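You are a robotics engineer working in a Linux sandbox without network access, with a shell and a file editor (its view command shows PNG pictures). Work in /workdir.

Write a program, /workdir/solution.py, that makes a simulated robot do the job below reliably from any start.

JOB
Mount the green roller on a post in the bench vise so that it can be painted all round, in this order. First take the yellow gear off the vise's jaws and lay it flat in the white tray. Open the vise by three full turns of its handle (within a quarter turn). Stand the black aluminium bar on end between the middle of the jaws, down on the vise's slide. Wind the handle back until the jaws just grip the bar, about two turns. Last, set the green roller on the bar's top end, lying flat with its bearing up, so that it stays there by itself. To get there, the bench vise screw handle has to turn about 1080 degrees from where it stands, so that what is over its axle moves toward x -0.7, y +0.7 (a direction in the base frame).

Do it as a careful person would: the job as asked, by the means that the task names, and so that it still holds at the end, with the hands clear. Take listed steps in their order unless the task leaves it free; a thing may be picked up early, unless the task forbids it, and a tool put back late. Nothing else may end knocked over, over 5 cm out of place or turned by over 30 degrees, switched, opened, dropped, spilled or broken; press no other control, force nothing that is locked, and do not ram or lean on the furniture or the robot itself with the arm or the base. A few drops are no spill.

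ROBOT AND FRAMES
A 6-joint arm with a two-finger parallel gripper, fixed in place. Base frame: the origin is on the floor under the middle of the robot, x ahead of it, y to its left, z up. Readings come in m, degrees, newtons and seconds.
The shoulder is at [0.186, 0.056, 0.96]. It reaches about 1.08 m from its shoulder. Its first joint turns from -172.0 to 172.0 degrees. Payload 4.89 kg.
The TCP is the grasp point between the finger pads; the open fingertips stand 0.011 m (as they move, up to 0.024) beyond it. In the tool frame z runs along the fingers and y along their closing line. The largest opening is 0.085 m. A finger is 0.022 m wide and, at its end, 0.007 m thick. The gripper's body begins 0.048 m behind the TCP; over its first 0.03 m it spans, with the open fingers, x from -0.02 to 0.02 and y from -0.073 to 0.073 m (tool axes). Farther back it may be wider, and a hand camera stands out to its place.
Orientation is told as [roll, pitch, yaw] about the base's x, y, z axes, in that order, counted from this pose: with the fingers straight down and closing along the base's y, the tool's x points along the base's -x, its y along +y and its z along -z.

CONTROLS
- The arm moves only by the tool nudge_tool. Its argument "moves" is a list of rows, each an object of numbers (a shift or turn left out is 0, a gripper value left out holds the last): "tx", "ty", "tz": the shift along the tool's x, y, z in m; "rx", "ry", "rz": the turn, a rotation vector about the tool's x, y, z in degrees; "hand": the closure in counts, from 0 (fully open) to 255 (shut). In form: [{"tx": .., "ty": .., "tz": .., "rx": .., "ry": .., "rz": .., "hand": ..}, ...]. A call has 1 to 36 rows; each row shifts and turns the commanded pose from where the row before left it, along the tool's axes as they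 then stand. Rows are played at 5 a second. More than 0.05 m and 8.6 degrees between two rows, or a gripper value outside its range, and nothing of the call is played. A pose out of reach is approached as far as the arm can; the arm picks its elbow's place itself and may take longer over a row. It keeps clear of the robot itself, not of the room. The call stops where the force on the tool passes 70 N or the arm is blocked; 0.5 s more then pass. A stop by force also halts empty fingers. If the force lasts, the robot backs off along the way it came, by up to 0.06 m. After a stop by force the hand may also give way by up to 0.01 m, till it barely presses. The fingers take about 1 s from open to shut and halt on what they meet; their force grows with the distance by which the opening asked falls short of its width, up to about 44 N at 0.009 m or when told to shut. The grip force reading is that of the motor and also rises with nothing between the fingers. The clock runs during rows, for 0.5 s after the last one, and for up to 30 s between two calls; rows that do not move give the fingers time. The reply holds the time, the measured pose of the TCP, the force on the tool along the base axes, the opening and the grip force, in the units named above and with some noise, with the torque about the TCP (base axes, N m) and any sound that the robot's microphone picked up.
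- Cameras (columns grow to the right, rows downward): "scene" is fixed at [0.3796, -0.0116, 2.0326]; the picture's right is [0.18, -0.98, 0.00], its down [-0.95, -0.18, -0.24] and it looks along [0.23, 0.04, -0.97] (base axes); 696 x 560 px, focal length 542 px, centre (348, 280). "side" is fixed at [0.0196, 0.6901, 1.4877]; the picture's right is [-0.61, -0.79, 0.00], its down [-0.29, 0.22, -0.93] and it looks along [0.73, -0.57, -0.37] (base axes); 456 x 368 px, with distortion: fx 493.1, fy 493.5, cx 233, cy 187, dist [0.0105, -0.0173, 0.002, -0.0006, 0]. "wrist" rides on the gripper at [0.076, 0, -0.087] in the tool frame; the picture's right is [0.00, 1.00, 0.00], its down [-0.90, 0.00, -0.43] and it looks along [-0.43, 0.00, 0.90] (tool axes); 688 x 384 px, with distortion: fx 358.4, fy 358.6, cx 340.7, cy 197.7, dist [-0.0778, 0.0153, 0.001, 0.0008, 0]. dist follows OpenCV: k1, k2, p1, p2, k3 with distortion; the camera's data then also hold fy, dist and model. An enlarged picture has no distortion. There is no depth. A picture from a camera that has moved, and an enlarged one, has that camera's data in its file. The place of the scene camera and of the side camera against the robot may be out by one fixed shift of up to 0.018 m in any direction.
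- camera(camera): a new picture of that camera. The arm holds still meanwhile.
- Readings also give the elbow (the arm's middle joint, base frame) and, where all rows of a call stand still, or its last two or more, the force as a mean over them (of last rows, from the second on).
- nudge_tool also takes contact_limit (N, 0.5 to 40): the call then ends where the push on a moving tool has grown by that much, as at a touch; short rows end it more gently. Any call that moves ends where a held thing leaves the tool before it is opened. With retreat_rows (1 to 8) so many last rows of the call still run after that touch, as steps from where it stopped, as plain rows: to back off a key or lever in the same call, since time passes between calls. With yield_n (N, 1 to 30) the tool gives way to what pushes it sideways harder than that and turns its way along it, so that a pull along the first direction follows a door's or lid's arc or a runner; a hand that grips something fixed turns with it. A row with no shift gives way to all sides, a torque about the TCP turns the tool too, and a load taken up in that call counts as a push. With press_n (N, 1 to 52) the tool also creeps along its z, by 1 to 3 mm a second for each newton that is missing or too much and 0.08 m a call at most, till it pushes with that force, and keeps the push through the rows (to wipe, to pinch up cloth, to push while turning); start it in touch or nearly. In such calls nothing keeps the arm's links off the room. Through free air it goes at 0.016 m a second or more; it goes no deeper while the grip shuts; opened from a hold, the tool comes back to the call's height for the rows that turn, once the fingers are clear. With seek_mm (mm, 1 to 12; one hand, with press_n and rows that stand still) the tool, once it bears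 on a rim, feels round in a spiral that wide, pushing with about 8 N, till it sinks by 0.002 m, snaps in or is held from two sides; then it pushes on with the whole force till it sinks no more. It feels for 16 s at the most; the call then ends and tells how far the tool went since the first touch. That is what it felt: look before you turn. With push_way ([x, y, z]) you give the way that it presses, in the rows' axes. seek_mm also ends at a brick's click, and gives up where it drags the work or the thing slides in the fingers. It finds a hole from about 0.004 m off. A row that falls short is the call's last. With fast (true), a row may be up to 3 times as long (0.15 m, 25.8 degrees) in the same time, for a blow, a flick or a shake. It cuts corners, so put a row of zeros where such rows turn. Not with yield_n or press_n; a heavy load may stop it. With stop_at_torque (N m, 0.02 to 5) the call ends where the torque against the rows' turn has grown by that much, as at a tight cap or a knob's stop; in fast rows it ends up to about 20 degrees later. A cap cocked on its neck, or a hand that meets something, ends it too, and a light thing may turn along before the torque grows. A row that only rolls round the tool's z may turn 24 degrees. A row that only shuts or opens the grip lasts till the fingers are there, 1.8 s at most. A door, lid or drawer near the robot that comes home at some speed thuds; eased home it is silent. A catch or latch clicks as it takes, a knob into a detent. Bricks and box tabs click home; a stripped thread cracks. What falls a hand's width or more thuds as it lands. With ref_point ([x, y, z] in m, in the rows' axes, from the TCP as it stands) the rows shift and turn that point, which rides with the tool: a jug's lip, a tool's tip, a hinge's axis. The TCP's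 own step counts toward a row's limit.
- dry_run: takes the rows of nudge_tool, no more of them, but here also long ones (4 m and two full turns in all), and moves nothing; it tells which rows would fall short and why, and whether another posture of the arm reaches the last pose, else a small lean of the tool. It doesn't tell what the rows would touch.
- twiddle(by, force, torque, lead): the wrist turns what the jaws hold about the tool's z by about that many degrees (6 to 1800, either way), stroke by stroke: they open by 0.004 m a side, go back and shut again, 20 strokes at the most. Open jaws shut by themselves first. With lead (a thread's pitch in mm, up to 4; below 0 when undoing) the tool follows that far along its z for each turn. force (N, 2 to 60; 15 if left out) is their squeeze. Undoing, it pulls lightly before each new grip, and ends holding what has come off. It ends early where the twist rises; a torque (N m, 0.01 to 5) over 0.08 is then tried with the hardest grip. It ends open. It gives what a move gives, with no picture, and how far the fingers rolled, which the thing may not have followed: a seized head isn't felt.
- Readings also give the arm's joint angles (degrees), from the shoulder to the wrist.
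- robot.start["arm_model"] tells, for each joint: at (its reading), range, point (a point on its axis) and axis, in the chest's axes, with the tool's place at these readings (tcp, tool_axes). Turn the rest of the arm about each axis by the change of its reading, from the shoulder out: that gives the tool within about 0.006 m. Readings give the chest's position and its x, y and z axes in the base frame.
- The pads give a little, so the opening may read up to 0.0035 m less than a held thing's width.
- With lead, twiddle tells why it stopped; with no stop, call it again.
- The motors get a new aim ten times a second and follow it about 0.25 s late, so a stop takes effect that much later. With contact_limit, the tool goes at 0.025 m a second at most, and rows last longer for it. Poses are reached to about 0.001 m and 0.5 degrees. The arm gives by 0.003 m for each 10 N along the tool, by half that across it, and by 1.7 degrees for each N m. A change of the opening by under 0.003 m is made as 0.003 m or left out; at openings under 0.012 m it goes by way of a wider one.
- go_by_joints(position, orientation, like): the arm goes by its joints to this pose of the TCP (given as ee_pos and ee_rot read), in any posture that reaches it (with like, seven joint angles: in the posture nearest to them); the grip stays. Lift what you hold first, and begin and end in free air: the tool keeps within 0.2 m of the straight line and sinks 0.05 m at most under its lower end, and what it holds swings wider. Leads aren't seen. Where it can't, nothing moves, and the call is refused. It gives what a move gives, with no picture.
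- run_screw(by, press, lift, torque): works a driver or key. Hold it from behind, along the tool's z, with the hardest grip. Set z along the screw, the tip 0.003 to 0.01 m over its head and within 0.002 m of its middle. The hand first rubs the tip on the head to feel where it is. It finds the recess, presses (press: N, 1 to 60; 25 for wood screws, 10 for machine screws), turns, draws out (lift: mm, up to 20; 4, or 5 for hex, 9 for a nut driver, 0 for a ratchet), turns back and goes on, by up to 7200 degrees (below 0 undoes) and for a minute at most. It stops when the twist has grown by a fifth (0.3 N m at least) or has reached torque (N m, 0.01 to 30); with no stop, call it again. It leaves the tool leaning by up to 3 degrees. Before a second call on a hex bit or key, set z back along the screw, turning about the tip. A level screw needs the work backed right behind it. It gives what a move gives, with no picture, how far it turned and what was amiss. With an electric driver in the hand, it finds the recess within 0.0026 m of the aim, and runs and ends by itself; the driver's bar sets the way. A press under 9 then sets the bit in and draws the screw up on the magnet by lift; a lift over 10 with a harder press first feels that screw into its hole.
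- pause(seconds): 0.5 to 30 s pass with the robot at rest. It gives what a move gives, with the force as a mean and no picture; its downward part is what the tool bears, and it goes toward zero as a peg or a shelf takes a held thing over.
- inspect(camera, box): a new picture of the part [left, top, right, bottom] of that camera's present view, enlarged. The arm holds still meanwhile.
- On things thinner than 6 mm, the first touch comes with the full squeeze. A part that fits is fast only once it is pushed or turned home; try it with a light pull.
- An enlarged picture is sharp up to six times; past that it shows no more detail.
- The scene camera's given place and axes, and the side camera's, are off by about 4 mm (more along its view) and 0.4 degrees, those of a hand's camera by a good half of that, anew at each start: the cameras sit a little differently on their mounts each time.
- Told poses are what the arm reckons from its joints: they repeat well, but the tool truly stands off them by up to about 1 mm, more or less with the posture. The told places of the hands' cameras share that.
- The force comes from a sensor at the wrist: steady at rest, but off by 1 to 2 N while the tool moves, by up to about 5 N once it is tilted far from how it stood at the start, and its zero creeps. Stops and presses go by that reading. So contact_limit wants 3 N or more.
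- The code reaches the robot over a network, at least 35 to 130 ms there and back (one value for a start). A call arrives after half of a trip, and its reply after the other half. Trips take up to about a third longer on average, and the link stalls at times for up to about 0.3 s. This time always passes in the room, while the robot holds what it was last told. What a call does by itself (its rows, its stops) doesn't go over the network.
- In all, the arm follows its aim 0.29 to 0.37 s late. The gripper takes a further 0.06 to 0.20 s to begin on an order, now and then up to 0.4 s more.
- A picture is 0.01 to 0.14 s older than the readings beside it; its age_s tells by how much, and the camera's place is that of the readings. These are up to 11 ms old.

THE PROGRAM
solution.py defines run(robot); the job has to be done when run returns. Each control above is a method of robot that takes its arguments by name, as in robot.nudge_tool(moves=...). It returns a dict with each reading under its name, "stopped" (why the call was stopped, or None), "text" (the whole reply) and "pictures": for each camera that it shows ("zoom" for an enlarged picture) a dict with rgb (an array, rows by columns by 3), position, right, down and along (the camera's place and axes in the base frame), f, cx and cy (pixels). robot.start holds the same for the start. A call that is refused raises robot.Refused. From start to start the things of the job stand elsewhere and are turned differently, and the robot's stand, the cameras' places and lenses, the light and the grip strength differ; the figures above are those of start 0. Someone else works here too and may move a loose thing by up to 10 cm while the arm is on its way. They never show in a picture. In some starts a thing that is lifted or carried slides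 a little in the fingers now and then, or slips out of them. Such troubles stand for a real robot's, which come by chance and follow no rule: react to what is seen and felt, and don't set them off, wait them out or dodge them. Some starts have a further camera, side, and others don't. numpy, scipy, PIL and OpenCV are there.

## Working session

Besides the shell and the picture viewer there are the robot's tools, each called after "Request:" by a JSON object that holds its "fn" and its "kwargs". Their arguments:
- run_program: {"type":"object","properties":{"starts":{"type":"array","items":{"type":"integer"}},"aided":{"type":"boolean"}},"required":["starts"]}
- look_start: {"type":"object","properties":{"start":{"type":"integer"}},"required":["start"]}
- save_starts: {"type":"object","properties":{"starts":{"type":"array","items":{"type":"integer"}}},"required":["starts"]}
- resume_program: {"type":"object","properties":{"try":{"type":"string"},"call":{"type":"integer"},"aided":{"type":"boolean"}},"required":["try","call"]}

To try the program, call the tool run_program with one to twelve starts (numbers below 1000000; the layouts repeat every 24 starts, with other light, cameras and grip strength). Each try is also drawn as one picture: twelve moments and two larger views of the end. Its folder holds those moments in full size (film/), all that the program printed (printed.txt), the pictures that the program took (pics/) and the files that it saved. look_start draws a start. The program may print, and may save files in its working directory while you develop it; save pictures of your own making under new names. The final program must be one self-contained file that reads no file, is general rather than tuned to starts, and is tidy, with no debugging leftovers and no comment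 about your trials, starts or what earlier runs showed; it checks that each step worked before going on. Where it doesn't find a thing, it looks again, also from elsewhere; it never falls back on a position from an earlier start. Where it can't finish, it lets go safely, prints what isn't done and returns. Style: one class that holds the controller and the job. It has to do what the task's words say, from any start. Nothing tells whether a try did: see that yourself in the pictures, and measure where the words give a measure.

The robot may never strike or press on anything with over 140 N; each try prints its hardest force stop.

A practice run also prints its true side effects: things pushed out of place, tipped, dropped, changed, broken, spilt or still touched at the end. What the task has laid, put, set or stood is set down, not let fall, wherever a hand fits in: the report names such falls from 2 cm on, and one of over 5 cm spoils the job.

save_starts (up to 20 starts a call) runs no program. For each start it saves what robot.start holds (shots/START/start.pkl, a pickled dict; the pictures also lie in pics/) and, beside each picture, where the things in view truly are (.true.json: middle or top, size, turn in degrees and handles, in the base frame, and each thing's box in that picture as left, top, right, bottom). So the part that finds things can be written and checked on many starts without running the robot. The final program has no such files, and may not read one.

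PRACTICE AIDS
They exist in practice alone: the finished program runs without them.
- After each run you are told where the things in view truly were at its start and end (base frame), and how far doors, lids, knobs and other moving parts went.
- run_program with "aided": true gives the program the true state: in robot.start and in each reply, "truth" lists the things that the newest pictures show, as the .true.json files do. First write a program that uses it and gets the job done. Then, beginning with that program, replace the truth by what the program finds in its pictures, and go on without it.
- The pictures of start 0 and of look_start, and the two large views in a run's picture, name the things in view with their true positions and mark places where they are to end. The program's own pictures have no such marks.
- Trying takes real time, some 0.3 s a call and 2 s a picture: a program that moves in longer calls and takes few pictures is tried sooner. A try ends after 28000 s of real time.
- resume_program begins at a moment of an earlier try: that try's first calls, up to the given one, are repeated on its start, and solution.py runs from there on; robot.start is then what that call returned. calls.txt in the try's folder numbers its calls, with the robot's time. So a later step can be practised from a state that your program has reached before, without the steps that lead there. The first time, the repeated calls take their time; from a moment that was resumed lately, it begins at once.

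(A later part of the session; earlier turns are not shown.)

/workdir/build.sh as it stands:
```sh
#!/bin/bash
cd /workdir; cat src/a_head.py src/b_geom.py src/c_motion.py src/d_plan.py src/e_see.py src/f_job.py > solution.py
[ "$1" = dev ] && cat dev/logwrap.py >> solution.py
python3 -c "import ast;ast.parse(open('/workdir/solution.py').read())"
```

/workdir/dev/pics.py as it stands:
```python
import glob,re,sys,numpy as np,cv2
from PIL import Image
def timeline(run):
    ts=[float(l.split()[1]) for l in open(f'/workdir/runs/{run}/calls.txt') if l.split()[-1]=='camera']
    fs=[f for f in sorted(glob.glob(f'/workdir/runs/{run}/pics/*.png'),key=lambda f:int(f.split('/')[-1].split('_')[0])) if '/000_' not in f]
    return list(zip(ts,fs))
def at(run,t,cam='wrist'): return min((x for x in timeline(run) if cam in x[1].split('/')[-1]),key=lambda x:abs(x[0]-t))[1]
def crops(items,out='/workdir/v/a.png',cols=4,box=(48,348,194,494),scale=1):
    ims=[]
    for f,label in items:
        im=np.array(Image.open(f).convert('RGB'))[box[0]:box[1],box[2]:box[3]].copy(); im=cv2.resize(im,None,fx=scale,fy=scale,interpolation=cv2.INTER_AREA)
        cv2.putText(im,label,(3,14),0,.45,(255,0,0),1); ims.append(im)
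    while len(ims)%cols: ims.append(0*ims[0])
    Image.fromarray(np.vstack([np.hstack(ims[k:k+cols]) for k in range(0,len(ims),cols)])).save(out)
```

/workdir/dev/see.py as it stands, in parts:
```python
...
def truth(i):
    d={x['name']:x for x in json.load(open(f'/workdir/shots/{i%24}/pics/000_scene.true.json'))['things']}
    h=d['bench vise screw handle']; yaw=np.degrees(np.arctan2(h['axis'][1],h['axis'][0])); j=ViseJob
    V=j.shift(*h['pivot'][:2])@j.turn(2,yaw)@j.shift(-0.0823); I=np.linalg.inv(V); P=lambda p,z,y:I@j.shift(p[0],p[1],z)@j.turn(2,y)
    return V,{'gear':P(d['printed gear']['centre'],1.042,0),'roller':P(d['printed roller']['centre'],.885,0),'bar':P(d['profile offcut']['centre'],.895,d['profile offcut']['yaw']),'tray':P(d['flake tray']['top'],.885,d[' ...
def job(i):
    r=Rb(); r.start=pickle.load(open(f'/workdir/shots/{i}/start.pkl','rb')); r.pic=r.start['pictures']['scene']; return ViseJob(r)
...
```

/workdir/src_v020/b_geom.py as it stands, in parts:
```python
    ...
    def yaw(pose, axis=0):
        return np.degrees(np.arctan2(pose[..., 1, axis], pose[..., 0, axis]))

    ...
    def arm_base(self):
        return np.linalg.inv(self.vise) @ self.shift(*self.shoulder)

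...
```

Request:
{"fn": "run_program", "kwargs": {"starts": [98,105,106,107,109,110,111,112]}}

```text
start 98: the program ran to its end; ended at 279 s after 108 calls; force stops 0; side effects: none; picture: runs/029_start98/film.png
truly, at the start (base frame, m): printed gear middle [0.65, 0.02, 1.051], turned -90.0 degrees; flake tray top [0.648, 0.714, 0.889], turned 148.0 degrees; bench vise screw handle middle [0.645, -0.064, 0.927], turned to 360.0 degrees (shut -1080.0, open 5400.0); profile offcut middle [0.648, 0.325, 0.895], turned 77.0 degrees; bench vise jaws top [0.645, 0.017, 0.977], turned -90.0 degrees; printed roller middle [0.65, 0.51, 0.893], turned -90.0 degrees
truly, at the end (base frame, m): printed gear middle [0.648, 0.712, 0.898], turned -37.0 degrees; flake tray top [0.648, 0.714, 0.889], turned 148.0 degrees; bench vise screw handle middle [0.624, -0.067, 0.932], turned to 691.1 degrees (shut -1080.0, open 5400.0); profile offcut middle [0.645, 0.013, 1.025], turned -1.0 degrees; bench vise jaws top [0.645, 0.017, 0.977], turned -90.0 degrees; printed roller middle [0.645, 0.012, 1.093], turned -151.0 degrees; second printed roller bearing middle [0.645, 0.012, 1.104], slid to 0.0 (shut 0.0, open 0.006); bench vise jaw middle [0.645, 0.04, 0.965], slid to 0.0077 (shut -0.012, open 0.06); green-trim printer print button middle [0.917, 0.171, 1.296], slid to -0.0 (shut 0.0, open 0.003); green-trim printer home button middle [0.917, 0.198, 1.296], slid to -0.0 (shut 0.0, open 0.003); green-trim printer unload button middle [0.917, 0.225, 1.296], slid to -0.0 (shut 0.0, open 0.003); green-trim printer load button middle [0.917, 0.252, 1.296], slid to -0.0 (shut 0.0, open 0.003); green-trim printer heat button middle [0.917, 0.279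, 1.296], slid to -0.0 (shut 0.0, open 0.003); green-trim printer print head middle [0.884, 0.295, 1.103], slid to 0.0 (shut -0.08, open 0.14); test cube middle [0.825, 0.265, 0.973], turned -80.0 degrees; green-trim printer feed tube middle [0.843, 0.393, 1.244]
truly, parts that move: bench vise screw handle turns from -1080 (shut) to 5400 (open) degrees: 360 at the start, 360 to 1438.7 on the way, 691.1 at the end; bench vise jaw slides from -12 (shut) to 60 (open) mm: 4 at the start, 4 to 16 on the way, 7.7 at the end; green-trim printer print button slides from 0 (shut) to 3 (open) mm: -0 at the start, -0 to -0 on the way, -0 at the end; green-trim printer home button slides from 0 (shut) to 3 (open) mm: -0 at the start, -0 to -0 on the way, -0 at the end; green-trim printer unload button slides from 0 (shut) to 3 (open) mm: -0 at the start, -0 to -0 on the way, -0 at the end; green-trim printer print head slides from -80 (shut) to 140 (open) mm: 0 at the start, 0 to 0 on the way, 0 at the end; green-trim printer load button slides from 0 (shut) to 3 (open) mm: -0 at the start, -0 to -0 on the way, -0 at the end; green-trim printer heat button slides from 0 (shut) to 3 (open) mm: -0 at the start, -0 to -0 on the way, -0 at the end
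The roller is mounted on the bar.

start 105: the program ran to its end; ended at 320 s after 133 calls; force stops 0; side effects: none; picture: runs/029_start105/film.png
truly, at the start (base frame, m): printed gear middle [0.545, -0.445, 1.051], turned -135.0 degrees; flake tray top [1.0, -0.005, 0.889], turned 134.0 degrees; bench vise screw handle middle [0.482, -0.501, 0.927], turned to 360.0 degrees (shut -1080.0, open 5400.0); profile offcut middle [0.833, -0.222, 0.895], turned -145.0 degrees; bench vise jaws top [0.539, -0.444, 0.977], turned -135.0 degrees; printed roller middle [0.891, -0.099, 0.893], turned -135.0 degrees
truly, at the end (base frame, m): printed gear middle [0.999, -0.006, 0.898], turned -18.0 degrees; flake tray top [1.0, -0.005, 0.889], turned 134.0 degrees; bench vise screw handle middle [0.465, -0.489, 0.932], turned to 691.1 degrees (shut -1080.0, open 5400.0); profile offcut middle [0.536, -0.447, 1.025], turned -45.0 degrees; bench vise jaws top [0.539, -0.444, 0.977], turned -135.0 degrees; printed roller middle [0.536, -0.448, 1.093], turned -172.0 degrees; second printed roller bearing middle [0.536, -0.448, 1.104], slid to 0.0 (shut 0.0, open 0.006); bench vise jaw middle [0.556, -0.427, 0.965], slid to 0.0077 (shut -0.012, open 0.06); green-trim printer print button middle [0.84, -0.527, 1.296], slid to -0.0 (shut 0.0, open 0.003); green-trim printer home button middle [0.859, -0.508, 1.296], slid to -0.0 (shut 0.0, open 0.003); green-trim printer unload button middle [0.878, -0.489, 1.296], slid to -0.0 (shut 0.0, open 0.003); green-trim printer load button middle [0.897, -0.47, 1.296], slid to -0.0 (shut 0.0, open 0.003); green-trim printer heat button middle [0.916, -0.451, 1.296], slid to -0.0 (shut 0.0, open 0.003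); green-trim printer print head middle [0.904, -0.416, 1.103], slid to 0.0 (shut -0.08, open 0.14); test cube middle [0.842, -0.396, 0.973], turned -125.0 degrees
truly, parts that move: bench vise screw handle turns from -1080 (shut) to 5400 (open) degrees: 360 at the start, 360 to 1438.8 on the way, 691.1 at the end; bench vise jaw slides from -12 (shut) to 60 (open) mm: 4 at the start, 4 to 16 on the way, 7.7 at the end; green-trim printer print button slides from 0 (shut) to 3 (open) mm: -0 at the start, -0 to -0 on the way, -0 at the end; green-trim printer home button slides from 0 (shut) to 3 (open) mm: -0 at the start, -0 to -0 on the way, -0 at the end; green-trim printer unload button slides from 0 (shut) to 3 (open) mm: -0 at the start, -0 to -0 on the way, -0 at the end; green-trim printer print head slides from -80 (shut) to 140 (open) mm: 0 at the start, 0 to 0 on the way, 0 at the end; green-trim printer load button slides from 0 (shut) to 3 (open) mm: -0 at the start, -0 to -0 on the way, -0 at the end; green-trim printer heat button slides from 0 (shut) to 3 (open) mm: -0 at the start, -0 to -0 on the way, -0 at the end
The roller is mounted on the bar.

start 106: the program ran to its end; ended at 364 s after 155 calls; force stops 0; side effects: none; picture: runs/029_start106/film.png
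truly, at the start (base frame, m): printed gear middle [0.445, 0.615, 1.051], turned -45.0 degrees; flake tray top [0.017, 1.05, 0.889], turned 45.0 degrees; bench vise screw handle middle [0.501, 0.553, 0.927], turned to 360.0 degrees (shut -1080.0, open 5400.0); profile offcut middle [0.205, 0.916, 0.895], turned 149.0 degrees; printed roller middle [0.099, 0.962, 0.893], turned -45.0 degrees
truly, at the end (base frame, m): printed gear middle [0.016, 1.052, 0.898], turned -22.0 degrees; flake tray top [0.017, 1.05, 0.889], turned 45.0 degrees; bench vise screw handle middle [0.489, 0.536, 0.932], turned to 691.5 degrees (shut -1080.0, open 5400.0); profile offcut middle [0.446, 0.606, 1.025], turned -135.0 degrees; printed roller middle [0.445, 0.605, 1.093], turned -61.0 degrees; second printed roller bearing middle [0.445, 0.605, 1.104], slid to 0.0 (shut 0.0, open 0.006); bench vise jaw middle [0.427, 0.626, 0.965], slid to 0.0077 (shut -0.012, open 0.06); green-trim printer print button middle [0.527, 0.911, 1.296], slid to -0.0 (shut 0.0, open 0.003); green-trim printer home button middle [0.508, 0.93, 1.296], slid to -0.0 (shut 0.0, open 0.003); green-trim printer unload button middle [0.489, 0.949, 1.296], slid to -0.0 (shut 0.0, open 0.003); green-trim printer load button middle [0.47, 0.968, 1.296], slid to -0.0 (shut 0.0, open 0.003); green-trim printer heat button middle [0.451, 0.987, 1.296], slid to -0.0 (shut 0.0, open 0.003); green-trim printer print head middle [0.416, 0.975, 1.103], slid to 0.0 (shut -0.08, open 0.14); test cube middle [0.396, 0.912, 0.973], turned -35.0 degrees
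truly, parts that move: bench vise screw handle turns from -1080 (shut) to 5400 (open) degrees: 360 at the start, 360 to 1439 on the way, 691.5 at the end; bench vise jaw slides from -12 (shut) to 60 (open) mm: 4 at the start, 4 to 16 on the way, 7.7 at the end; green-trim printer print button slides from 0 (shut) to 3 (open) mm: -0 at the start, -0 to -0 on the way, -0 at the end; green-trim printer home button slides from 0 (shut) to 3 (open) mm: -0 at the start, -0 to -0 on the way, -0 at the end; green-trim printer unload button slides from 0 (shut) to 3 (open) mm: -0 at the start, -0 to -0 on the way, -0 at the end; green-trim printer print head slides from -80 (shut) to 140 (open) mm: 0 at the start, 0 to 0 on the way, 0 at the end; green-trim printer load button slides from 0 (shut) to 3 (open) mm: -0 at the start, -0 to -0 on the way, -0 at the end; green-trim printer heat button slides from 0 (shut) to 3 (open) mm: -0 at the start, -0 to -0 on the way, -0 at the end
The roller is mounted on the bar.

start 107: the program ran to its end; ended at 241 s after 100 calls; force stops 0; side effects: none; picture: runs/029_start107/film.png
truly, at the start (base frame, m): printed gear middle [0.615, -0.445, 1.051], turned -135.0 degrees; flake tray top [1.044, -0.008, 0.889], turned 47.0 degrees; bench vise screw handle middle [0.553, -0.501, 0.927], turned to 360.0 degrees (shut -1080.0, open 5400.0); profile offcut middle [0.827, -0.242, 0.895], turned 166.0 degrees; bench vise jaws top [0.61, -0.444, 0.977], turned -135.0 degrees; printed roller middle [0.962, -0.099, 0.893], turned -135.0 degrees
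truly, at the end (base frame, m): printed gear middle [1.045, -0.005, 0.898], turned -96.0 degrees; flake tray top [1.044, -0.008, 0.889], turned 47.0 degrees; bench vise screw handle middle [0.533, -0.486, 0.934], turned to 685.2 degrees (shut -1080.0, open 5400.0); profile offcut middle [0.605, -0.445, 1.025], turned 135.0 degrees; bench vise jaws top [0.61, -0.444, 0.977], turned -135.0 degrees; printed roller middle [0.605, -0.445, 1.093], turned -165.0 degrees; second printed roller bearing middle [0.605, -0.445, 1.104], slid to 0.0 (shut 0.0, open 0.006); bench vise jaw middle [0.626, -0.427, 0.965], slid to 0.0076 (shut -0.012, open 0.06); green-trim printer print button middle [0.911, -0.527, 1.296], slid to -0.0 (shut 0.0, open 0.003); green-trim printer home button middle [0.93, -0.508, 1.296], slid to -0.0 (shut 0.0, open 0.003); green-trim printer unload button middle [0.949, -0.489, 1.296], slid to -0.0 (shut 0.0, open 0.003); green-trim printer load button middle [0.968, -0.47, 1.296], slid to -0.0 (shut 0.0, open 0.003); green-trim printer heat button middle [0.987, -0.451, 1.296], slid to -0.0 (shut 0.0, open 0.003)
truly, parts that move: bench vise screw handle turns from -1080 (shut) to 5400 (open) degrees: 360 at the start, 360 to 1438.2 on the way, 685.2 at the end; bench vise jaw slides from -12 (shut) to 60 (open) mm: 4 at the start, 4 to 16 on the way, 7.6 at the end; green-trim printer print button slides from 0 (shut) to 3 (open) mm: -0 at the start, -0 to -0 on the way, -0 at the end; green-trim printer home button slides from 0 (shut) to 3 (open) mm: -0 at the start, -0 to -0 on the way, -0 at the end; green-trim printer unload button slides from 0 (shut) to 3 (open) mm: -0 at the start, -0 to -0 on the way, -0 at the end; green-trim printer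 print head slides from -80 (shut) to 140 (open) mm: 0 at the start, 0 to 0 on the way, 0 at the end; green-trim printer load button slides from 0 (shut) to 3 (open) mm: -0 at the start, -0 to -0 on the way, -0 at the end; green-trim printer heat button slides from 0 (shut) to 3 (open) mm: -0 at the start, -0 to -0 on the way, -0 at the end
The roller is mounted on the bar.

start 109: the program ran to its end; ended at 257 s after 101 calls; force stops 0; side effects: none; picture: runs/029_start109/film.png
truly, at the start (base frame, m): printed gear middle [0.615, -0.092, 1.051], turned -135.0 degrees; flake tray top [1.05, 0.336, 0.889], turned -45.0 degrees; bench vise screw handle middle [0.553, -0.147, 0.927], turned to 360.0 degrees (shut -1080.0, open 5400.0); profile offcut middle [0.817, 0.135, 0.895], turned 85.0 degrees; bench vise jaws top [0.61, -0.091, 0.977], turned -135.0 degrees; printed roller middle [0.962, 0.255, 0.893], turned -135.0 degrees
truly, at the end (base frame, m): printed gear middle [1.054, 0.336, 0.898], turned -74.0 degrees; flake tray top [1.05, 0.336, 0.889], turned -45.0 degrees; bench vise screw handle middle [0.536, -0.136, 0.932], turned to 692.4 degrees (shut -1080.0, open 5400.0); profile offcut middle [0.606, -0.093, 1.025], turned -47.0 degrees; bench vise jaws top [0.61, -0.091, 0.977], turned -135.0 degrees; printed roller middle [0.608, -0.092, 1.093], turned 165.0 degrees; second printed roller bearing middle [0.608, -0.092, 1.104], slid to 0.0 (shut 0.0, open 0.006); bench vise jaw middle [0.626, -0.074, 0.965], slid to 0.0077 (shut -0.012, open 0.06); green-trim printer print button middle [0.911, -0.174, 1.296], slid to -0.0 (shut 0.0, open 0.003); green-trim printer home button middle [0.93, -0.155, 1.296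], slid to -0.0 (shut 0.0, open 0.003); green-trim printer unload button middle [0.949, -0.136, 1.296], slid to -0.0 (shut 0.0, open 0.003); green-trim printer load button middle [0.968, -0.116, 1.296], slid to -0.0 (shut 0.0, open 0.003); green-trim printer heat button middle [0.987, -0.097, 1.296], slid to -0.0 (shut 0.0, open 0.003); green-trim printer print head middle [0.975, -0.063, 1.103], slid to 0.0 (shut -0.08, open 0.14); test cube middle [0.912, -0.042, 0.973], turned -125.0 degrees; green-trim printer gantry middle [1.005, -0.064, 1.1], slid to -0.0 (shut -0.09, open 0.095)
truly, parts that move: bench vise screw handle turns from -1080 (shut) to 5400 (open) degrees: 360 at the start, 360 to 1439.8 on the way, 692.4 at the end; bench vise jaw slides from -12 (shut) to 60 (open) mm: 4 at the start, 4 to 16 on the way, 7.7 at the end; green-trim printer print button slides from 0 (shut) to 3 (open) mm: -0 at the start, -0 to -0 on the way, -0 at the end; green-trim printer home button slides from 0 (shut) to 3 (open) mm: -0 at the start, -0 to -0 on the way, -0 at the end; green-trim printer unload button slides from 0 (shut) to 3 (open) mm: -0 at the start, -0 to -0 on the way, -0 at the end; green-trim printer print head slides from -80 (shut) to 140 (open) mm: 0 at the start, 0 to 0 on the way, 0 at the end; green-trim printer load button slides from 0 (shut) to 3 (open) mm: -0 at the start, -0 to -0 on the way, -0 at the end; green-trim printer heat button slides from 0 (shut) to 3 (open) mm: -0 at the start, -0 to -0 on the way, -0 at the end
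The roller is mounted on the bar.

start 110: the program ran to its end; ended at 286 s after 113 calls; force stops 0; side effects: none; picture: runs/029_start110/film.png
truly, at the start (base frame, m): printed gear middle [0.615, -0.163, 1.051], turned -135.0 degrees; flake tray top [1.05, 0.265, 0.889], turned -45.0 degrees; bench vise screw handle middle [0.553, -0.218, 0.927], turned to 360.0 degrees (shut -1080.0, open 5400.0); profile offcut middle [0.871, 0.042, 0.895], turned -166.0 degrees; bench vise jaws top [0.61, -0.161, 0.977], turned -135.0 degrees; printed roller middle [0.962, 0.184, 0.893], turned -135.0 degrees; bench vise jaw middle [0.629, -0.142, 0.965], slid to 0.004 (shut -0.012, open 0.06)
truly, at the end (base frame, m): printed gear middle [1.058, 0.26, 0.898], turned -86.0 degrees; flake tray top [1.05, 0.265, 0.889], turned -45.0 degrees; bench vise screw handle middle [0.535, -0.206, 0.932], turned to 690.8 degrees (shut -1080.0, open 5400.0); profile offcut middle [0.607, -0.165, 1.025], turned -46.0 degrees; bench vise jaws top [0.61, -0.161, 0.977], turned -135.0 degrees; printed roller middle [0.607, -0.164, 1.093], turned -165.0 degrees; second printed roller bearing middle [0.607, -0.164, 1.104], slid to 0.0 (shut 0.0, open 0.006); bench vise jaw middle [0.626, -0.145, 0.965], slid to 0.0077 (shut -0.012, open 0.06); green-trim printer print button middle [0.911, -0.244, 1.296], slid to -0.0 (shut 0.0, open 0.003); green-trim printer home button middle [0.93, -0.225, 1.296], slid to -0.0 (shut 0.0, open 0.003); green-trim printer unload button middle [0.949, -0.206, 1.296], slid to -0.0 (shut 0.0, open 0.003); green-trim printer load button middle [0.968, -0.187, 1.296], slid to -0.0 (shut 0.0, open 0.003); green-trim printer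 heat button middle [0.987, -0.168, 1.296], slid to -0.0 (shut 0.0, open 0.003); green-trim printer print head middle [0.975, -0.134, 1.103], slid to 0.0 (shut -0.08, open 0.14); test cube middle [0.912, -0.113, 0.973], turned -125.0 degrees; green-trim printer gantry middle [1.005, -0.134, 1.1], slid to -0.0 (shut -0.09, open 0.095)
truly, parts that move: bench vise screw handle turns from -1080 (shut) to 5400 (open) degrees: 360 at the start, 360 to 1438.2 on the way, 690.8 at the end; bench vise jaw slides from -12 (shut) to 60 (open) mm: 4 at the start, 4 to 16 on the way, 7.7 at the end; green-trim printer print button slides from 0 (shut) to 3 (open) mm: -0 at the start, -0 to -0 on the way, -0 at the end; green-trim printer home button slides from 0 (shut) to 3 (open) mm: -0 at the start, -0 to -0 on the way, -0 at the end; green-trim printer unload button slides from 0 (shut) to 3 (open) mm: -0 at the start, -0 to -0 on the way, -0 at the end; green-trim printer print head slides from -80 (shut) to 140 (open) mm: 0 at the start, 0 to 0 on the way, 0 at the end; green-trim printer load button slides from 0 (shut) to 3 (open) mm: -0 at the start, -0 to -0 on the way, -0 at the end; green-trim printer heat button slides from 0 (shut) to 3 (open) mm: -0 at the start, -0 to -0 on the way, -0 at the end
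The roller is mounted on the bar.

start 111: the program ran to its end; ended at 298 s after 122 calls; force stops 0; side effects: none; picture: runs/029_start111/film.png
truly, at the start (base frame, m): printed gear middle [0.6, 0.27, 1.051], turned -90.0 degrees; flake tray top [0.605, 0.88, 0.889], turned 0.0 degrees; bench vise screw handle middle [0.595, 0.187, 0.927], turned to 360.0 degrees (shut -1080.0, open 5400.0); profile offcut middle [0.58, 0.524, 0.895], turned -53.0 degrees; printed roller middle [0.6, 0.76, 0.893], turned -90.0 degrees
truly, at the end (base frame, m): printed gear middle [0.606, 0.863, 0.898], turned -120.0 degrees; flake tray top [0.605, 0.88, 0.889], turned 0.0 degrees; bench vise screw handle middle [0.574, 0.183, 0.932], turned to 690.9 degrees (shut -1080.0, open 5400.0); profile offcut middle [0.592, 0.263, 1.025], turned 180.0 degrees; printed roller middle [0.591, 0.264, 1.093], turned -121.0 degrees; second printed roller bearing middle [0.591, 0.264, 1.104], slid to 0.0 (shut 0.0, open 0.006); bench vise jaw middle [0.595, 0.291, 0.965], slid to 0.0077 (shut -0.012, open 0.06); green-trim printer unload button middle [0.867, 0.475, 1.296], slid to -0.0 (shut 0.0, open 0.003); green-trim printer load button middle [0.867, 0.502, 1.296], slid to -0.0 (shut 0.0, open 0.003); green-trim printer heat button middle [0.867, 0.529, 1.296], slid to -0.0 (shut 0.0, open 0.003); green-trim printer print head middle [0.834, 0.545, 1.103], slid to 0.0 (shut -0.08, open 0.14); test cube middle [0.775, 0.515, 0.973], turned -80.0 degrees; green-trim printer gantry middle [0.856, 0.566, 1.1], slid to -0.0 (shut -0.09, open 0.095); green-trim printer bed middle [0.805, 0.515, 0.954], slid to -0.0 (shut -0.02, open 0.12); green-trim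 printer feed tube middle [0.793, 0.643, 1.244]
truly, parts that move: bench vise screw handle turns from -1080 (shut) to 5400 (open) degrees: 360 at the start, 360 to 1438.9 on the way, 690.9 at the end; bench vise jaw slides from -12 (shut) to 60 (open) mm: 4 at the start, 4 to 16 on the way, 7.7 at the end; green-trim printer unload button slides from 0 (shut) to 3 (open) mm: -0 at the start, -0 to -0 on the way, -0 at the end; green-trim printer print head slides from -80 (shut) to 140 (open) mm: 0 at the start, 0 to 0 on the way, 0 at the end; green-trim printer load button slides from 0 (shut) to 3 (open) mm: -0 at the start, -0 to -0 on the way, -0 at the end; green-trim printer heat button slides from 0 (shut) to 3 (open) mm: -0 at the start, -0 to -0 on the way, -0 at the end; green-trim printer gantry slides from -90 (shut) to 95 (open) mm: -0 at the start, -0 to -0 on the way, -0 at the end; green-trim printer bed slides from -20 (shut) to 120 (open) mm: -0 at the start, -0 to -0 on the way, -0 at the end
The roller is mounted on the bar.

start 112: the program ran to its end; ended at 311 s after 126 calls; force stops 0; side effects: none; picture: runs/029_start112/film.png
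truly, at the start (base frame, m): printed gear middle [0.32, -0.55, 1.051], turned -180.0 degrees; flake tray top [0.998, -0.536, 0.889], turned 84.0 degrees; bench vise screw handle middle [0.237, -0.545, 0.927], turned to 360.0 degrees (shut -1080.0, open 5400.0); profile offcut middle [0.58, -0.571, 0.895], turned 47.0 degrees; bench vise jaws top [0.317, -0.545, 0.977], turned -180.0 degrees; printed roller middle [0.81, -0.55, 0.893], turned -180.0 degrees
truly, at the end (base frame, m): printed gear middle [0.986, -0.536, 0.898], turned -132.0 degrees; flake tray top [0.998, -0.536, 0.889], turned 84.0 degrees; bench vise screw handle middle [0.233, -0.524, 0.932], turned to 691.6 degrees (shut -1080.0, open 5400.0); profile offcut middle [0.313, -0.542, 1.025], turned -91.0 degrees; bench vise jaws top [0.317, -0.545, 0.977], turned -180.0 degrees; printed roller middle [0.313, -0.543, 1.093], turned 150.0 degrees; second printed roller bearing middle [0.313, -0.543, 1.104], slid to 0.0 (shut 0.0, open 0.006); bench vise jaw middle [0.341, -0.545, 0.965], slid to 0.0077 (shut -0.012, open 0.06); green-trim printer print button middle [0.471, -0.817, 1.296], slid to -0.0 (shut 0.0, open 0.003); green-trim printer home button middle [0.498, -0.817, 1.296], slid to -0.0 (shut 0.0, open 0.003); green-trim printer unload button middle [0.525, -0.817, 1.296], slid to -0.0 (shut 0.0, open 0.003); green-trim printer load button middle [0.552, -0.817, 1.296], slid to -0.0 (shut 0.0, open 0.003); green-trim printer heat button middle [0.579, -0.817, 1.296], slid to -0.0 (shut 0.0, open 0.003); green-trim printer print head middle [0.595, -0.784, 1.103], slid to 0.0 (shut -0.08, open 0.14); test cube middle [0.565, -0.725, 0.973], turned -170.0 degrees; green-trim printer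 gantry middle [0.616, -0.806, 1.1], slid to -0.0 (shut -0.09, open 0.095)
truly, parts that move: bench vise screw handle turns from -1080 (shut) to 5400 (open) degrees: 360 at the start, 360 to 1439.1 on the way, 691.6 at the end; bench vise jaw slides from -12 (shut) to 60 (open) mm: 4 at the start, 4 to 16 on the way, 7.7 at the end; green-trim printer print button slides from 0 (shut) to 3 (open) mm: -0 at the start, -0 to -0 on the way, -0 at the end; green-trim printer home button slides from 0 (shut) to 3 (open) mm: -0 at the start, -0 to -0 on the way, -0 at the end; green-trim printer unload button slides from 0 (shut) to 3 (open) mm: -0 at the start, -0 to -0 on the way, -0 at the end; green-trim printer print head slides from -80 (shut) to 140 (open) mm: 0 at the start, 0 to 0 on the way, 0 at the end; green-trim printer load button slides from 0 (shut) to 3 (open) mm: -0 at the start, -0 to -0 on the way, -0 at the end; green-trim printer heat button slides from 0 (shut) to 3 (open) mm: -0 at the start, -0 to -0 on the way, -0 at the end
The roller is mounted on the bar.
```

```bash
cd /workdir; cp -r src src_v029; python3 dev/brief.py 029; grep -h "has_moved tray\|refine tray" runs/029*/log.txt | sed 's/.*-> //' | tr '\n' ' ' | cut -c1-2500
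```

```text
== 98 cal 0.59 err -0.4,-0.4,-0.2 |gear dz-0.1 gap17.3 gap28.8 |bar dz-1.8 post0.54 post0.55 MOVED-roller |roller dz0.1 
     push 1.5 0.3 0.7 1.0 1.9 2.2 2.6 2.7 2.8
== 105 cal 0.58 err -0.5,0.5,-0.3 |gear LOST#21 |gear dz0.2 gap17.5 gap29.3 |bar dz0.6 |bar dz-0.6 post0.58 post0.61 |roller slid dz0.8 
     push 0.8 0.7 0.6 0.8 0.8 2.2 2.3 1.8 2.4
== 106 cal 0.53 err -0.7,0.1,-0.0 |gear dz0.1 gap17.6 gap28.9 MOVED-bar |bar slid dz-1.7 |bar LOST#77 |bar dz0.2 |bar dz0.1 post0.53 post0.57 |roller dz0.8 
     push -1.3 1.0 1.2 0.6 2.7 2.5 2.9 2.8 3.1
== 107 cal 0.52 err -0.5,0.7,-0.4 |gear dz0.9 gap17.4 gap29.5 |bar dz0.7 post0.52 post0.57 |roller dz-0.2 
     push -0.5 -0.1 1.4 0.9 2.2 2.4 0.3 2.9 0.8 4.4
== 109 cal 0.51 err 0.8,-0.5,0.1 |gear dz2.8 gap17.3 gap29.2 |bar dz2.5 post0.51 post0.56 |roller dz0.4 
     push 1.1 -0.3 0.9 -0.3 2.2 0.2 2.5 2.0 2.7
== 110 cal 0.50 err 0.3,1.8,-0.1 |gear dz-0.1 gap17.3 gap28.9 |bar dz-0.4 |bar dz-0.6 post0.50 post0.56 |roller dz-0.0 
     push 1.6 -0.0 1.6 1.0 2.1 2.4 2.5 2.9 3.5
== 111 cal 0.55 err 0.0,0.7,-0.4 |gear dz7.8 gap17.3 gap29.1 |bar slid dz3.4 post0.63 post0.64 |roller LOST#97 |roller dz0.7 
     push -0.5 1.5 -0.4 1.4 0.5 2.8 2.4 2.5 3.4
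== 112 cal 0.57 err 0.2,0.6,-0.4 |gear dz0.9 gap17.5 gap29.0 MOVED-bar |bar dz1.1 |bar slid dz0.5 post0.58 post0.64 |roller dz0.3 
     push 1.6 0.1 1.9 2.3 0.0 2.9 3.3 3.9 3.7
(P[-629.7   13.5  885. ] y-1 t0.0, 0.9201)  (0.1s) False  (0.1s) (P[-629.7   13.3  885. ] y-1 t0.0, 0.9703)  (0.0s) False  (0.1s) (P[-605.3    9.5  885. ] y-0 t0.0, 0.9513)  (0.1s) False  (0.1s) (P[-606.5    9.1  885. ] y0 t0.0, 0.9943)  (0.1s) False  (0.1s) (P[-609.5   -4.7  885. ] y92 t0.0, 0.9985)  (0.0s) False  (0.1s) (P[-609.5   -4.7  885. ] y92 t0.0, 0.9887)  (0.0s) False  (0.1s) (P[-609.2   12.8  885. ] y0 t0.0, 0.7467)  (0.1s) False  (0.1s) (P[-607.4   11.1  885. ] y1 t0.0, 0.9869)  (0.0s) False  (0.1s) (P[-605.1    8.3  885. ] y-0 t0.0, 0.8133)  (0.0s) False  (0.1s) (P[-606.4    8.6  885. ] y0 t0.0, 0.9829)  (0.1s) False  (0.1s) (P[-605.3    5.5  885. ] y0 t0.0, 0.9982)  (0.0s) False  (0.0s) (P[-605.5    5.5  885. ] y1 t0.0, 0.9977)  (0.1s) False  (0.1s) (P[-674.7  -13.6  885. ] y174 t0.0, 0.6429)  (0.0s) False  (1.5s) (P[-673.9  -13.1  885. ] y174 t0.0, 0.9961)  (0.0s) False  (0.1s) (P[-690.9   -0.6  885. ] y149 t0.0, 0.9877)  (0.1s) False  (0.1s) (P[-691.     0.3  885. ] y148 t0.0, 0.9862)  (0.0s) False  (0.1s) 
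```

```bash
cd /workdir; python3 - <<'E'
import sys; sys.path.insert(0,'dev')
from see import *
for i in range(24):
    j=job(i); T,th=truth(i); j.vise=T
    s=j.arm_base[:3,3]
    print(i,'shoulder',s.round(3),'tray',th['tray'][:2,3].round(3),round(float(j.yaw(th['tray']))),'dist',np.linalg.norm((th['tray'][:3,3]-s)[:2]).round(3),'roller',np.linalg.norm((th['roller'][:3,3]-s)[:2]).round(3),'bar',th['bar'][:2,3].round(3),round(float(j.yaw(th['bar']))),'base yaw',round(float(j.yaw(j.arm_base))))
E
cat runs/018_start19/printed.txt; cut -c1-170 runs/018_start19/log.txt | tail -12
```

```text
0 shoulder [ 0.331 -0.453  0.96 ] tray [-0.606  0.01 ] 180 dist 1.046 roller 0.938 bar [-0.367 -0.01 ] -27 base yaw 135
1 shoulder [ 0.263 -0.595  0.96 ] tray [-0.607  0.01 ] -180 dist 1.06 roller 0.96 bar [-0.264  0.018] -42 base yaw -180
2 shoulder [ 0.023 -0.585  0.96 ] tray [-0.691  0.003] -32 dist 0.925 roller 0.78 bar [-0.302  0.003] 167 base yaw 90
3 shoulder [ 0.323 -0.485  0.96 ] tray [-0.621 -0.003] 171 dist 1.06 roller 0.947 bar [-0.288  0.011] 16 base yaw 90
4 shoulder [-0.169 -0.753  0.96 ] tray [-0.698  0.004] 17 dist 0.922 roller 0.821 bar [-0.276  0.008] -81 base yaw 135
5 shoulder [ 0.313 -0.495  0.96 ] tray [-0.607  0.01 ] -180 dist 1.049 roller 0.943 bar [-0.397  0.02 ] 110 base yaw -180
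6 shoulder [ 0.081 -0.602  0.96 ] tray [-0.65   0.003] -16 dist 0.949 roller 0.831 bar [-0.384 -0.022] 15 base yaw 135
7 shoulder [ 0.273 -0.535  0.96 ] tray [-0.601  0.005] -13 dist 1.027 roller 0.932 bar [-0.355 -0.033] -20 base yaw 90
8 shoulder [ 0.323 -0.485  0.96 ] tray [-0.607  0.01 ] 180 dist 1.053 roller 0.947 bar [-0.248  0.052] -176 base yaw 90
9 shoulder [ 0.031 -0.653  0.96 ] tray [-0.63   0.016] -1 dist 0.94 roller 0.837 bar [-0.359  0.051] -10 base yaw 135
10 shoulder [ 0.166 -0.703  0.96 ] tray [-0.607  0.009] 180 dist 1.051 roller 0.963 bar [-0.379  0.047] -166 base yaw 45
11 shoulder [ 0.081 -0.703  0.96 ] tray [-0.609 -0.001] -88 dist 0.984 roller 0.907 bar [-0.29   0.011] -59 base yaw 135
12 shoulder [ 0.213 -0.495  0.96 ] tray [-0.607  0.01 ] -180 dist 0.963 roller 0.86 bar [-0.249  0.029] -34 base yaw -180
13 shoulder [ 0.331 -0.452  0.96 ] tray [-0.606  0.01 ] 180 dist 1.045 roller 0.937 bar [-0.3   -0.013] -140 base yaw 135
14 shoulder [ 0.281 -0.503  0.96 ] tray [-0.606  0.01 ] 180 dist 1.025 roller 0.92 bar [-0.322  0.041] -31 base yaw 135
15 shoulder [ 0.273 -0.535  0.96 ] tray [-0.607  0.01 ] 180 dist 1.035 roller 0.933 bar [-0.251 -0.015] 37 base yaw 90
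16 shoulder [ 0.263 -0.545  0.96 ] tray [-0.675 -0.009] -6 dist 1.08 roller 0.93 bar [-0.257  0.026] -133 base yaw -180
17 shoulder [ 0.163 -0.745  0.96 ] tray [-0.607  0.01 ] -180 dist 1.078 roller 0.992 bar [-0.238 -0.025] 174 base yaw -180
18 shoulder [ 0.313 -0.495  0.96 ] tray [-0.607  0.01 ] -180 dist 1.049 roller 0.943 bar [-0.247 -0.011] -137 base yaw -180
19 shoulder [ 0.213 -0.795  0.96 ] tray [-0.691  0.001] -155 dist 1.204 roller 1.063 bar [-0.362 -0.019] 41 base yaw -180
20 shoulder [ 0.363 -0.445  0.96 ] tray [-0.625 -0.007] 173 dist 1.081 roller 0.962 bar [-0.337 -0.02 ] -138 base yaw -180
21 shoulder [ 0.263 -0.545  0.96 ] tray [-0.597  0.002] -103 dist 1.019 roller 0.93 bar [-0.246 -0.023] -32 base yaw -180
22 shoulder [ 0.363 -0.445  0.96 ] tray [-0.607  0.01 ] -180 dist 1.071 roller 0.962 bar [-0.344  0.031] -164 base yaw -180
23 shoulder [ 0.313 -0.495  0.96 ] tray [-0.607  0.01 ] -180 dist 1.049 roller 0.943 bar [-0.272  0.038] -172 base yaw -180
Stopped: the arm cannot bring the gear from where it lies to its place. Not done: lay the gear in the tray; open the vise by three turns; stand the bar between the jaws; wind the jaws onto the bar; set the roller on the bar.
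   #20 [46] search tray -> (P[-689.5   -0.5  885. ] y25 t0.0, 0.6837)  (2.9s)
   #21 [46] look_at [-0.6895 -0.0005  0.885 ] tray -> wrist tool P[-373.7  -11.8  987.2] y165 t35.1 (0.0s)
   #21 [46] search tray -> (P[-546.   -34.8  885. ] y82 t0.0, 0.1867)  (1.6s)
   #23 [54] look_at [-0.62   0.     0.885] tray -> wrist tool P[-546.3  -42.4  961.6] y150 t58.2 (0.1s)
   #23 [54] search tray -> (P[-687.8   -4.6  885. ] y26 t0.0, 0.4561)  (1.9s)
   #24 [54] search tray -> (P[-689.6   -0.4  885. ] y25 t0.0, 0.6589)  (3.2s)
   #25 [54] look_at [-0.6896 -0.0004  0.885 ] tray -> wrist tool P[-546.3  -42.4  961.6] y150 t58.2 (0.0s)
   #25 [54] search tray -> (P[-686.9   -4.1  885. ] y26 t0.0, 0.5801)  (1.8s)
 #25 [54] find tray -> P[-686.9   -4.1  885. ] y26 t0.0  (27.6s)
     #27 [66] look_at [0.0027 0.0047 1.042 ] gear -> wrist tool P[  23.9  -17.1 1150.2] y135 t25.0 (0.1s)
     #27 [66] search gear -> (P[   4.     4.7 1042. ] y0 t0.0, 0.9135)  (0.1s)
   #27 [66] find gear -> P[   4.     4.7 1042. ] y0 t0.0  (0.2s)
```

```bash
cd /workdir; sed -n 11,32p runs/029_start111/log.txt | cut -c1-200; python3 - <<'E'
import sys; sys.path.insert(0,'dev')
from pics import *
run='029_start111'
T=timeline(run); print([(t,f.split('/')[-1]) for t,f in T[:14]])
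import glob
fs=sorted(glob.glob(f'runs/{run}/pics/*_wrist.png'))
crops([(f,f.split('/')[-1]) for f in fs[5:11]],cols=3,box=(0,384,0,688),scale=0.75)
E
```

```text
   #9 [30] search tray -> (P[-606.2    5.7  885. ] y0 t0.0, 0.996)  (1.5s)
 #9 [30] find tray -> P[-606.2    5.7  885. ] y0 t0.0  (1.6s)
     #11 [37] look_at [0.006 0.005 1.042] gear -> wrist tool P[  27.7  -14.3 1149.4] y135 t25.0 (0.1s)
     #11 [37] search gear -> (P[   3.8    3.7 1042. ] y0 t0.0, 0.8683)  (0.1s)
   #11 [37] find gear -> P[   3.8    3.7 1042. ] y0 t0.0  (0.2s)
   #11 [37] plan_transfer gear -> (P[   9.8    7.2 1076.8] y-150 t35.0, arr(33, 4, 4), P[-585.7    4.9  923.8] y172 t35.0, True)  (1.1s)
     #14 [43] refine gear P[   3.8    3.7 1042. ] y0 t0.0 -> (P[   3.8    4.5 1042. ] y0 t0.0, 0.8647)  (0.0s)
   #14 [43] has_moved gear -> False  (0.1s)
 #16 [47] take gear -> (arr(33, 4, 4), P[-585.7    4.9  923.8] y172 t35.0, True) grip [-14.3  -0.   32.5] load P[   2.7    3.1 1042.6] y30 t0.1 gap 0.0172 33.5N (1.5s)
     #19 [56] refine tray P[-606.2    5.7  885. ] y0 t0.0 -> (P[-605.3    5.5  885. ] y0 t0.0, 0.9982)  (0.0s)
   #19 [56] has_moved tray -> False  (0.0s)
     #21 STOP stopped in row 5: the force on the tool changed by as much as was aske [1.4 0.  1.3] 0.0163
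     #22 STOP stopped in row 5: the force on the tool changed by as much as was aske [ 1.4 -0.1  0.9] 0.0163
   #22 [62] lower P[-585.7    4.9  923.8] y172 t35.0 -> True dz 7.8 (0.0s)
 #24 [65] deliver -> True  (0.1s)
   #27 [68] look_at [-0.5913  0.0063  0.8968] gear -> wrist tool P[-543.7   -6.2  998.6] y165 t35.1 (0.1s)
   #27 [68] search gear -> (P[-588.5    6.4  889. ] y0 t0.0, 0.9578)  (0.1s)
 #27 [68] find gear -> P[-588.5    6.4  889. ] y0 t0.0  (0.2s)
   #28 [68] refine tray P[-606.2    5.7  885. ] y0 t0.0 -> (P[-605.5    5.5  885. ] y1 t0.0, 0.9977)  (0.1s)
 #28 [68] has_moved tray -> False  (0.1s)
 #28 [68] plan_crank -> [ 0  0 76  0]  (0.1s)
   #30 [74] look_at (0.008, 0, 1.042) -> wrist tool P[  27.8  -24.3 1210.9] y135 t25.3 (0.1s)
[(0.1, '001_scene.png'), (10.3, '004_wrist.png'), (15.6, '007_wrist.png'), (20.5, '009_wrist.png'), (30.3, '012_wrist.png'), (37.1, '015_wrist.png'), (43.2, '019_wrist.png'), (55.6, '026_wrist.png'), (68.1, '036_wrist.png'), (68.4, '037_wrist.png'), (73.7, '040_wrist.png'), (116.5, '056_wrist.png'), (119.2, '058_wrist.png'), (128.9, '062_wrist.png')]
```

View /workdir/v/a.png

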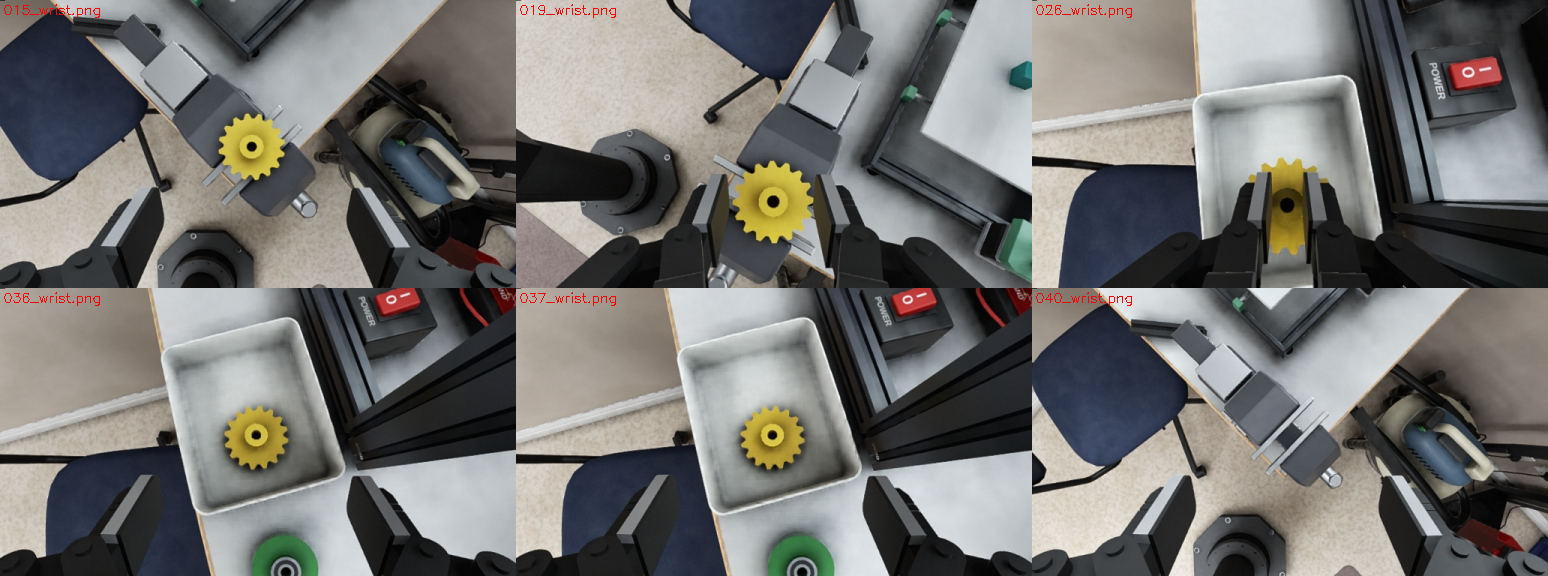

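```bash
cd /workdir; ./build.sh; awk 'length>120{print FILENAME":"FNR": "length}' src/*.py; python3 -m pyflakes solution.py 2>&1 | head; python3 - <<'E'
import re
s=open('/workdir/solution.py').read()
for n in re.findall(r'def (\w+)',s)+re.findall(r'\b([A-Z][A-Z_]{2,})\b',s):
    if len(re.findall(r'\b'+n+r'\b',s))<2: print('unused',n)
E
grep -n "self.upset\|self.style\|self.first_gap" solution.py | wc -l; grep -n ".\{121,\}" src/*.py
```

```text
src/b_geom.py:124: 121
src/e_see.py:80: 123
src/e_see.py:144: 125
src/e_see.py:149: 125
src/f_job.py:120: 125
src/f_job.py:149: 123
python3.13: No module named pyflakes
unused __init__
unused HANDLE_RADIUS
unused TCP
unused MORPH_TOPHAT
unused MORPH_GRADIENT
unused CC_STAT_AREA
16
src/b_geom.py:124:        spare = np.concatenate([joints - self.JOINT_LOW, self.JOINT_HIGH - joints, self.off_mast(joints)[..., None]], -1)
src/e_see.py:80:        return np.vstack([self.rectangle((-0.1094, 0, 0.9826), (0.0263, 0.0253), 0.004, 0.0015), self.edges(bench, 0.005)])
src/e_see.py:144:        found = np.concatenate([self.contrast(view, name, edges, pose, first_width) for view, edges in zip(views, outlines)])
src/e_see.py:149:        pixels, beside = (self.project(view, self.apply(pose, outline[:, :3] + step * outline[:, 3:])) for step in (0, 1e-4))
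src/f_job.py:120:            seen, reaches = self.fit(views, "shade", seen, (0.0007, 0, 0, 0, 2, 0), self.bearing_outline(), 15)[0], (3, 3, 2)
src/f_job.py:149:            return grasp, self.way(grasp, release, (name, np.linalg.inv(grasp) @ self.things[name])), release, bool(direct)
```

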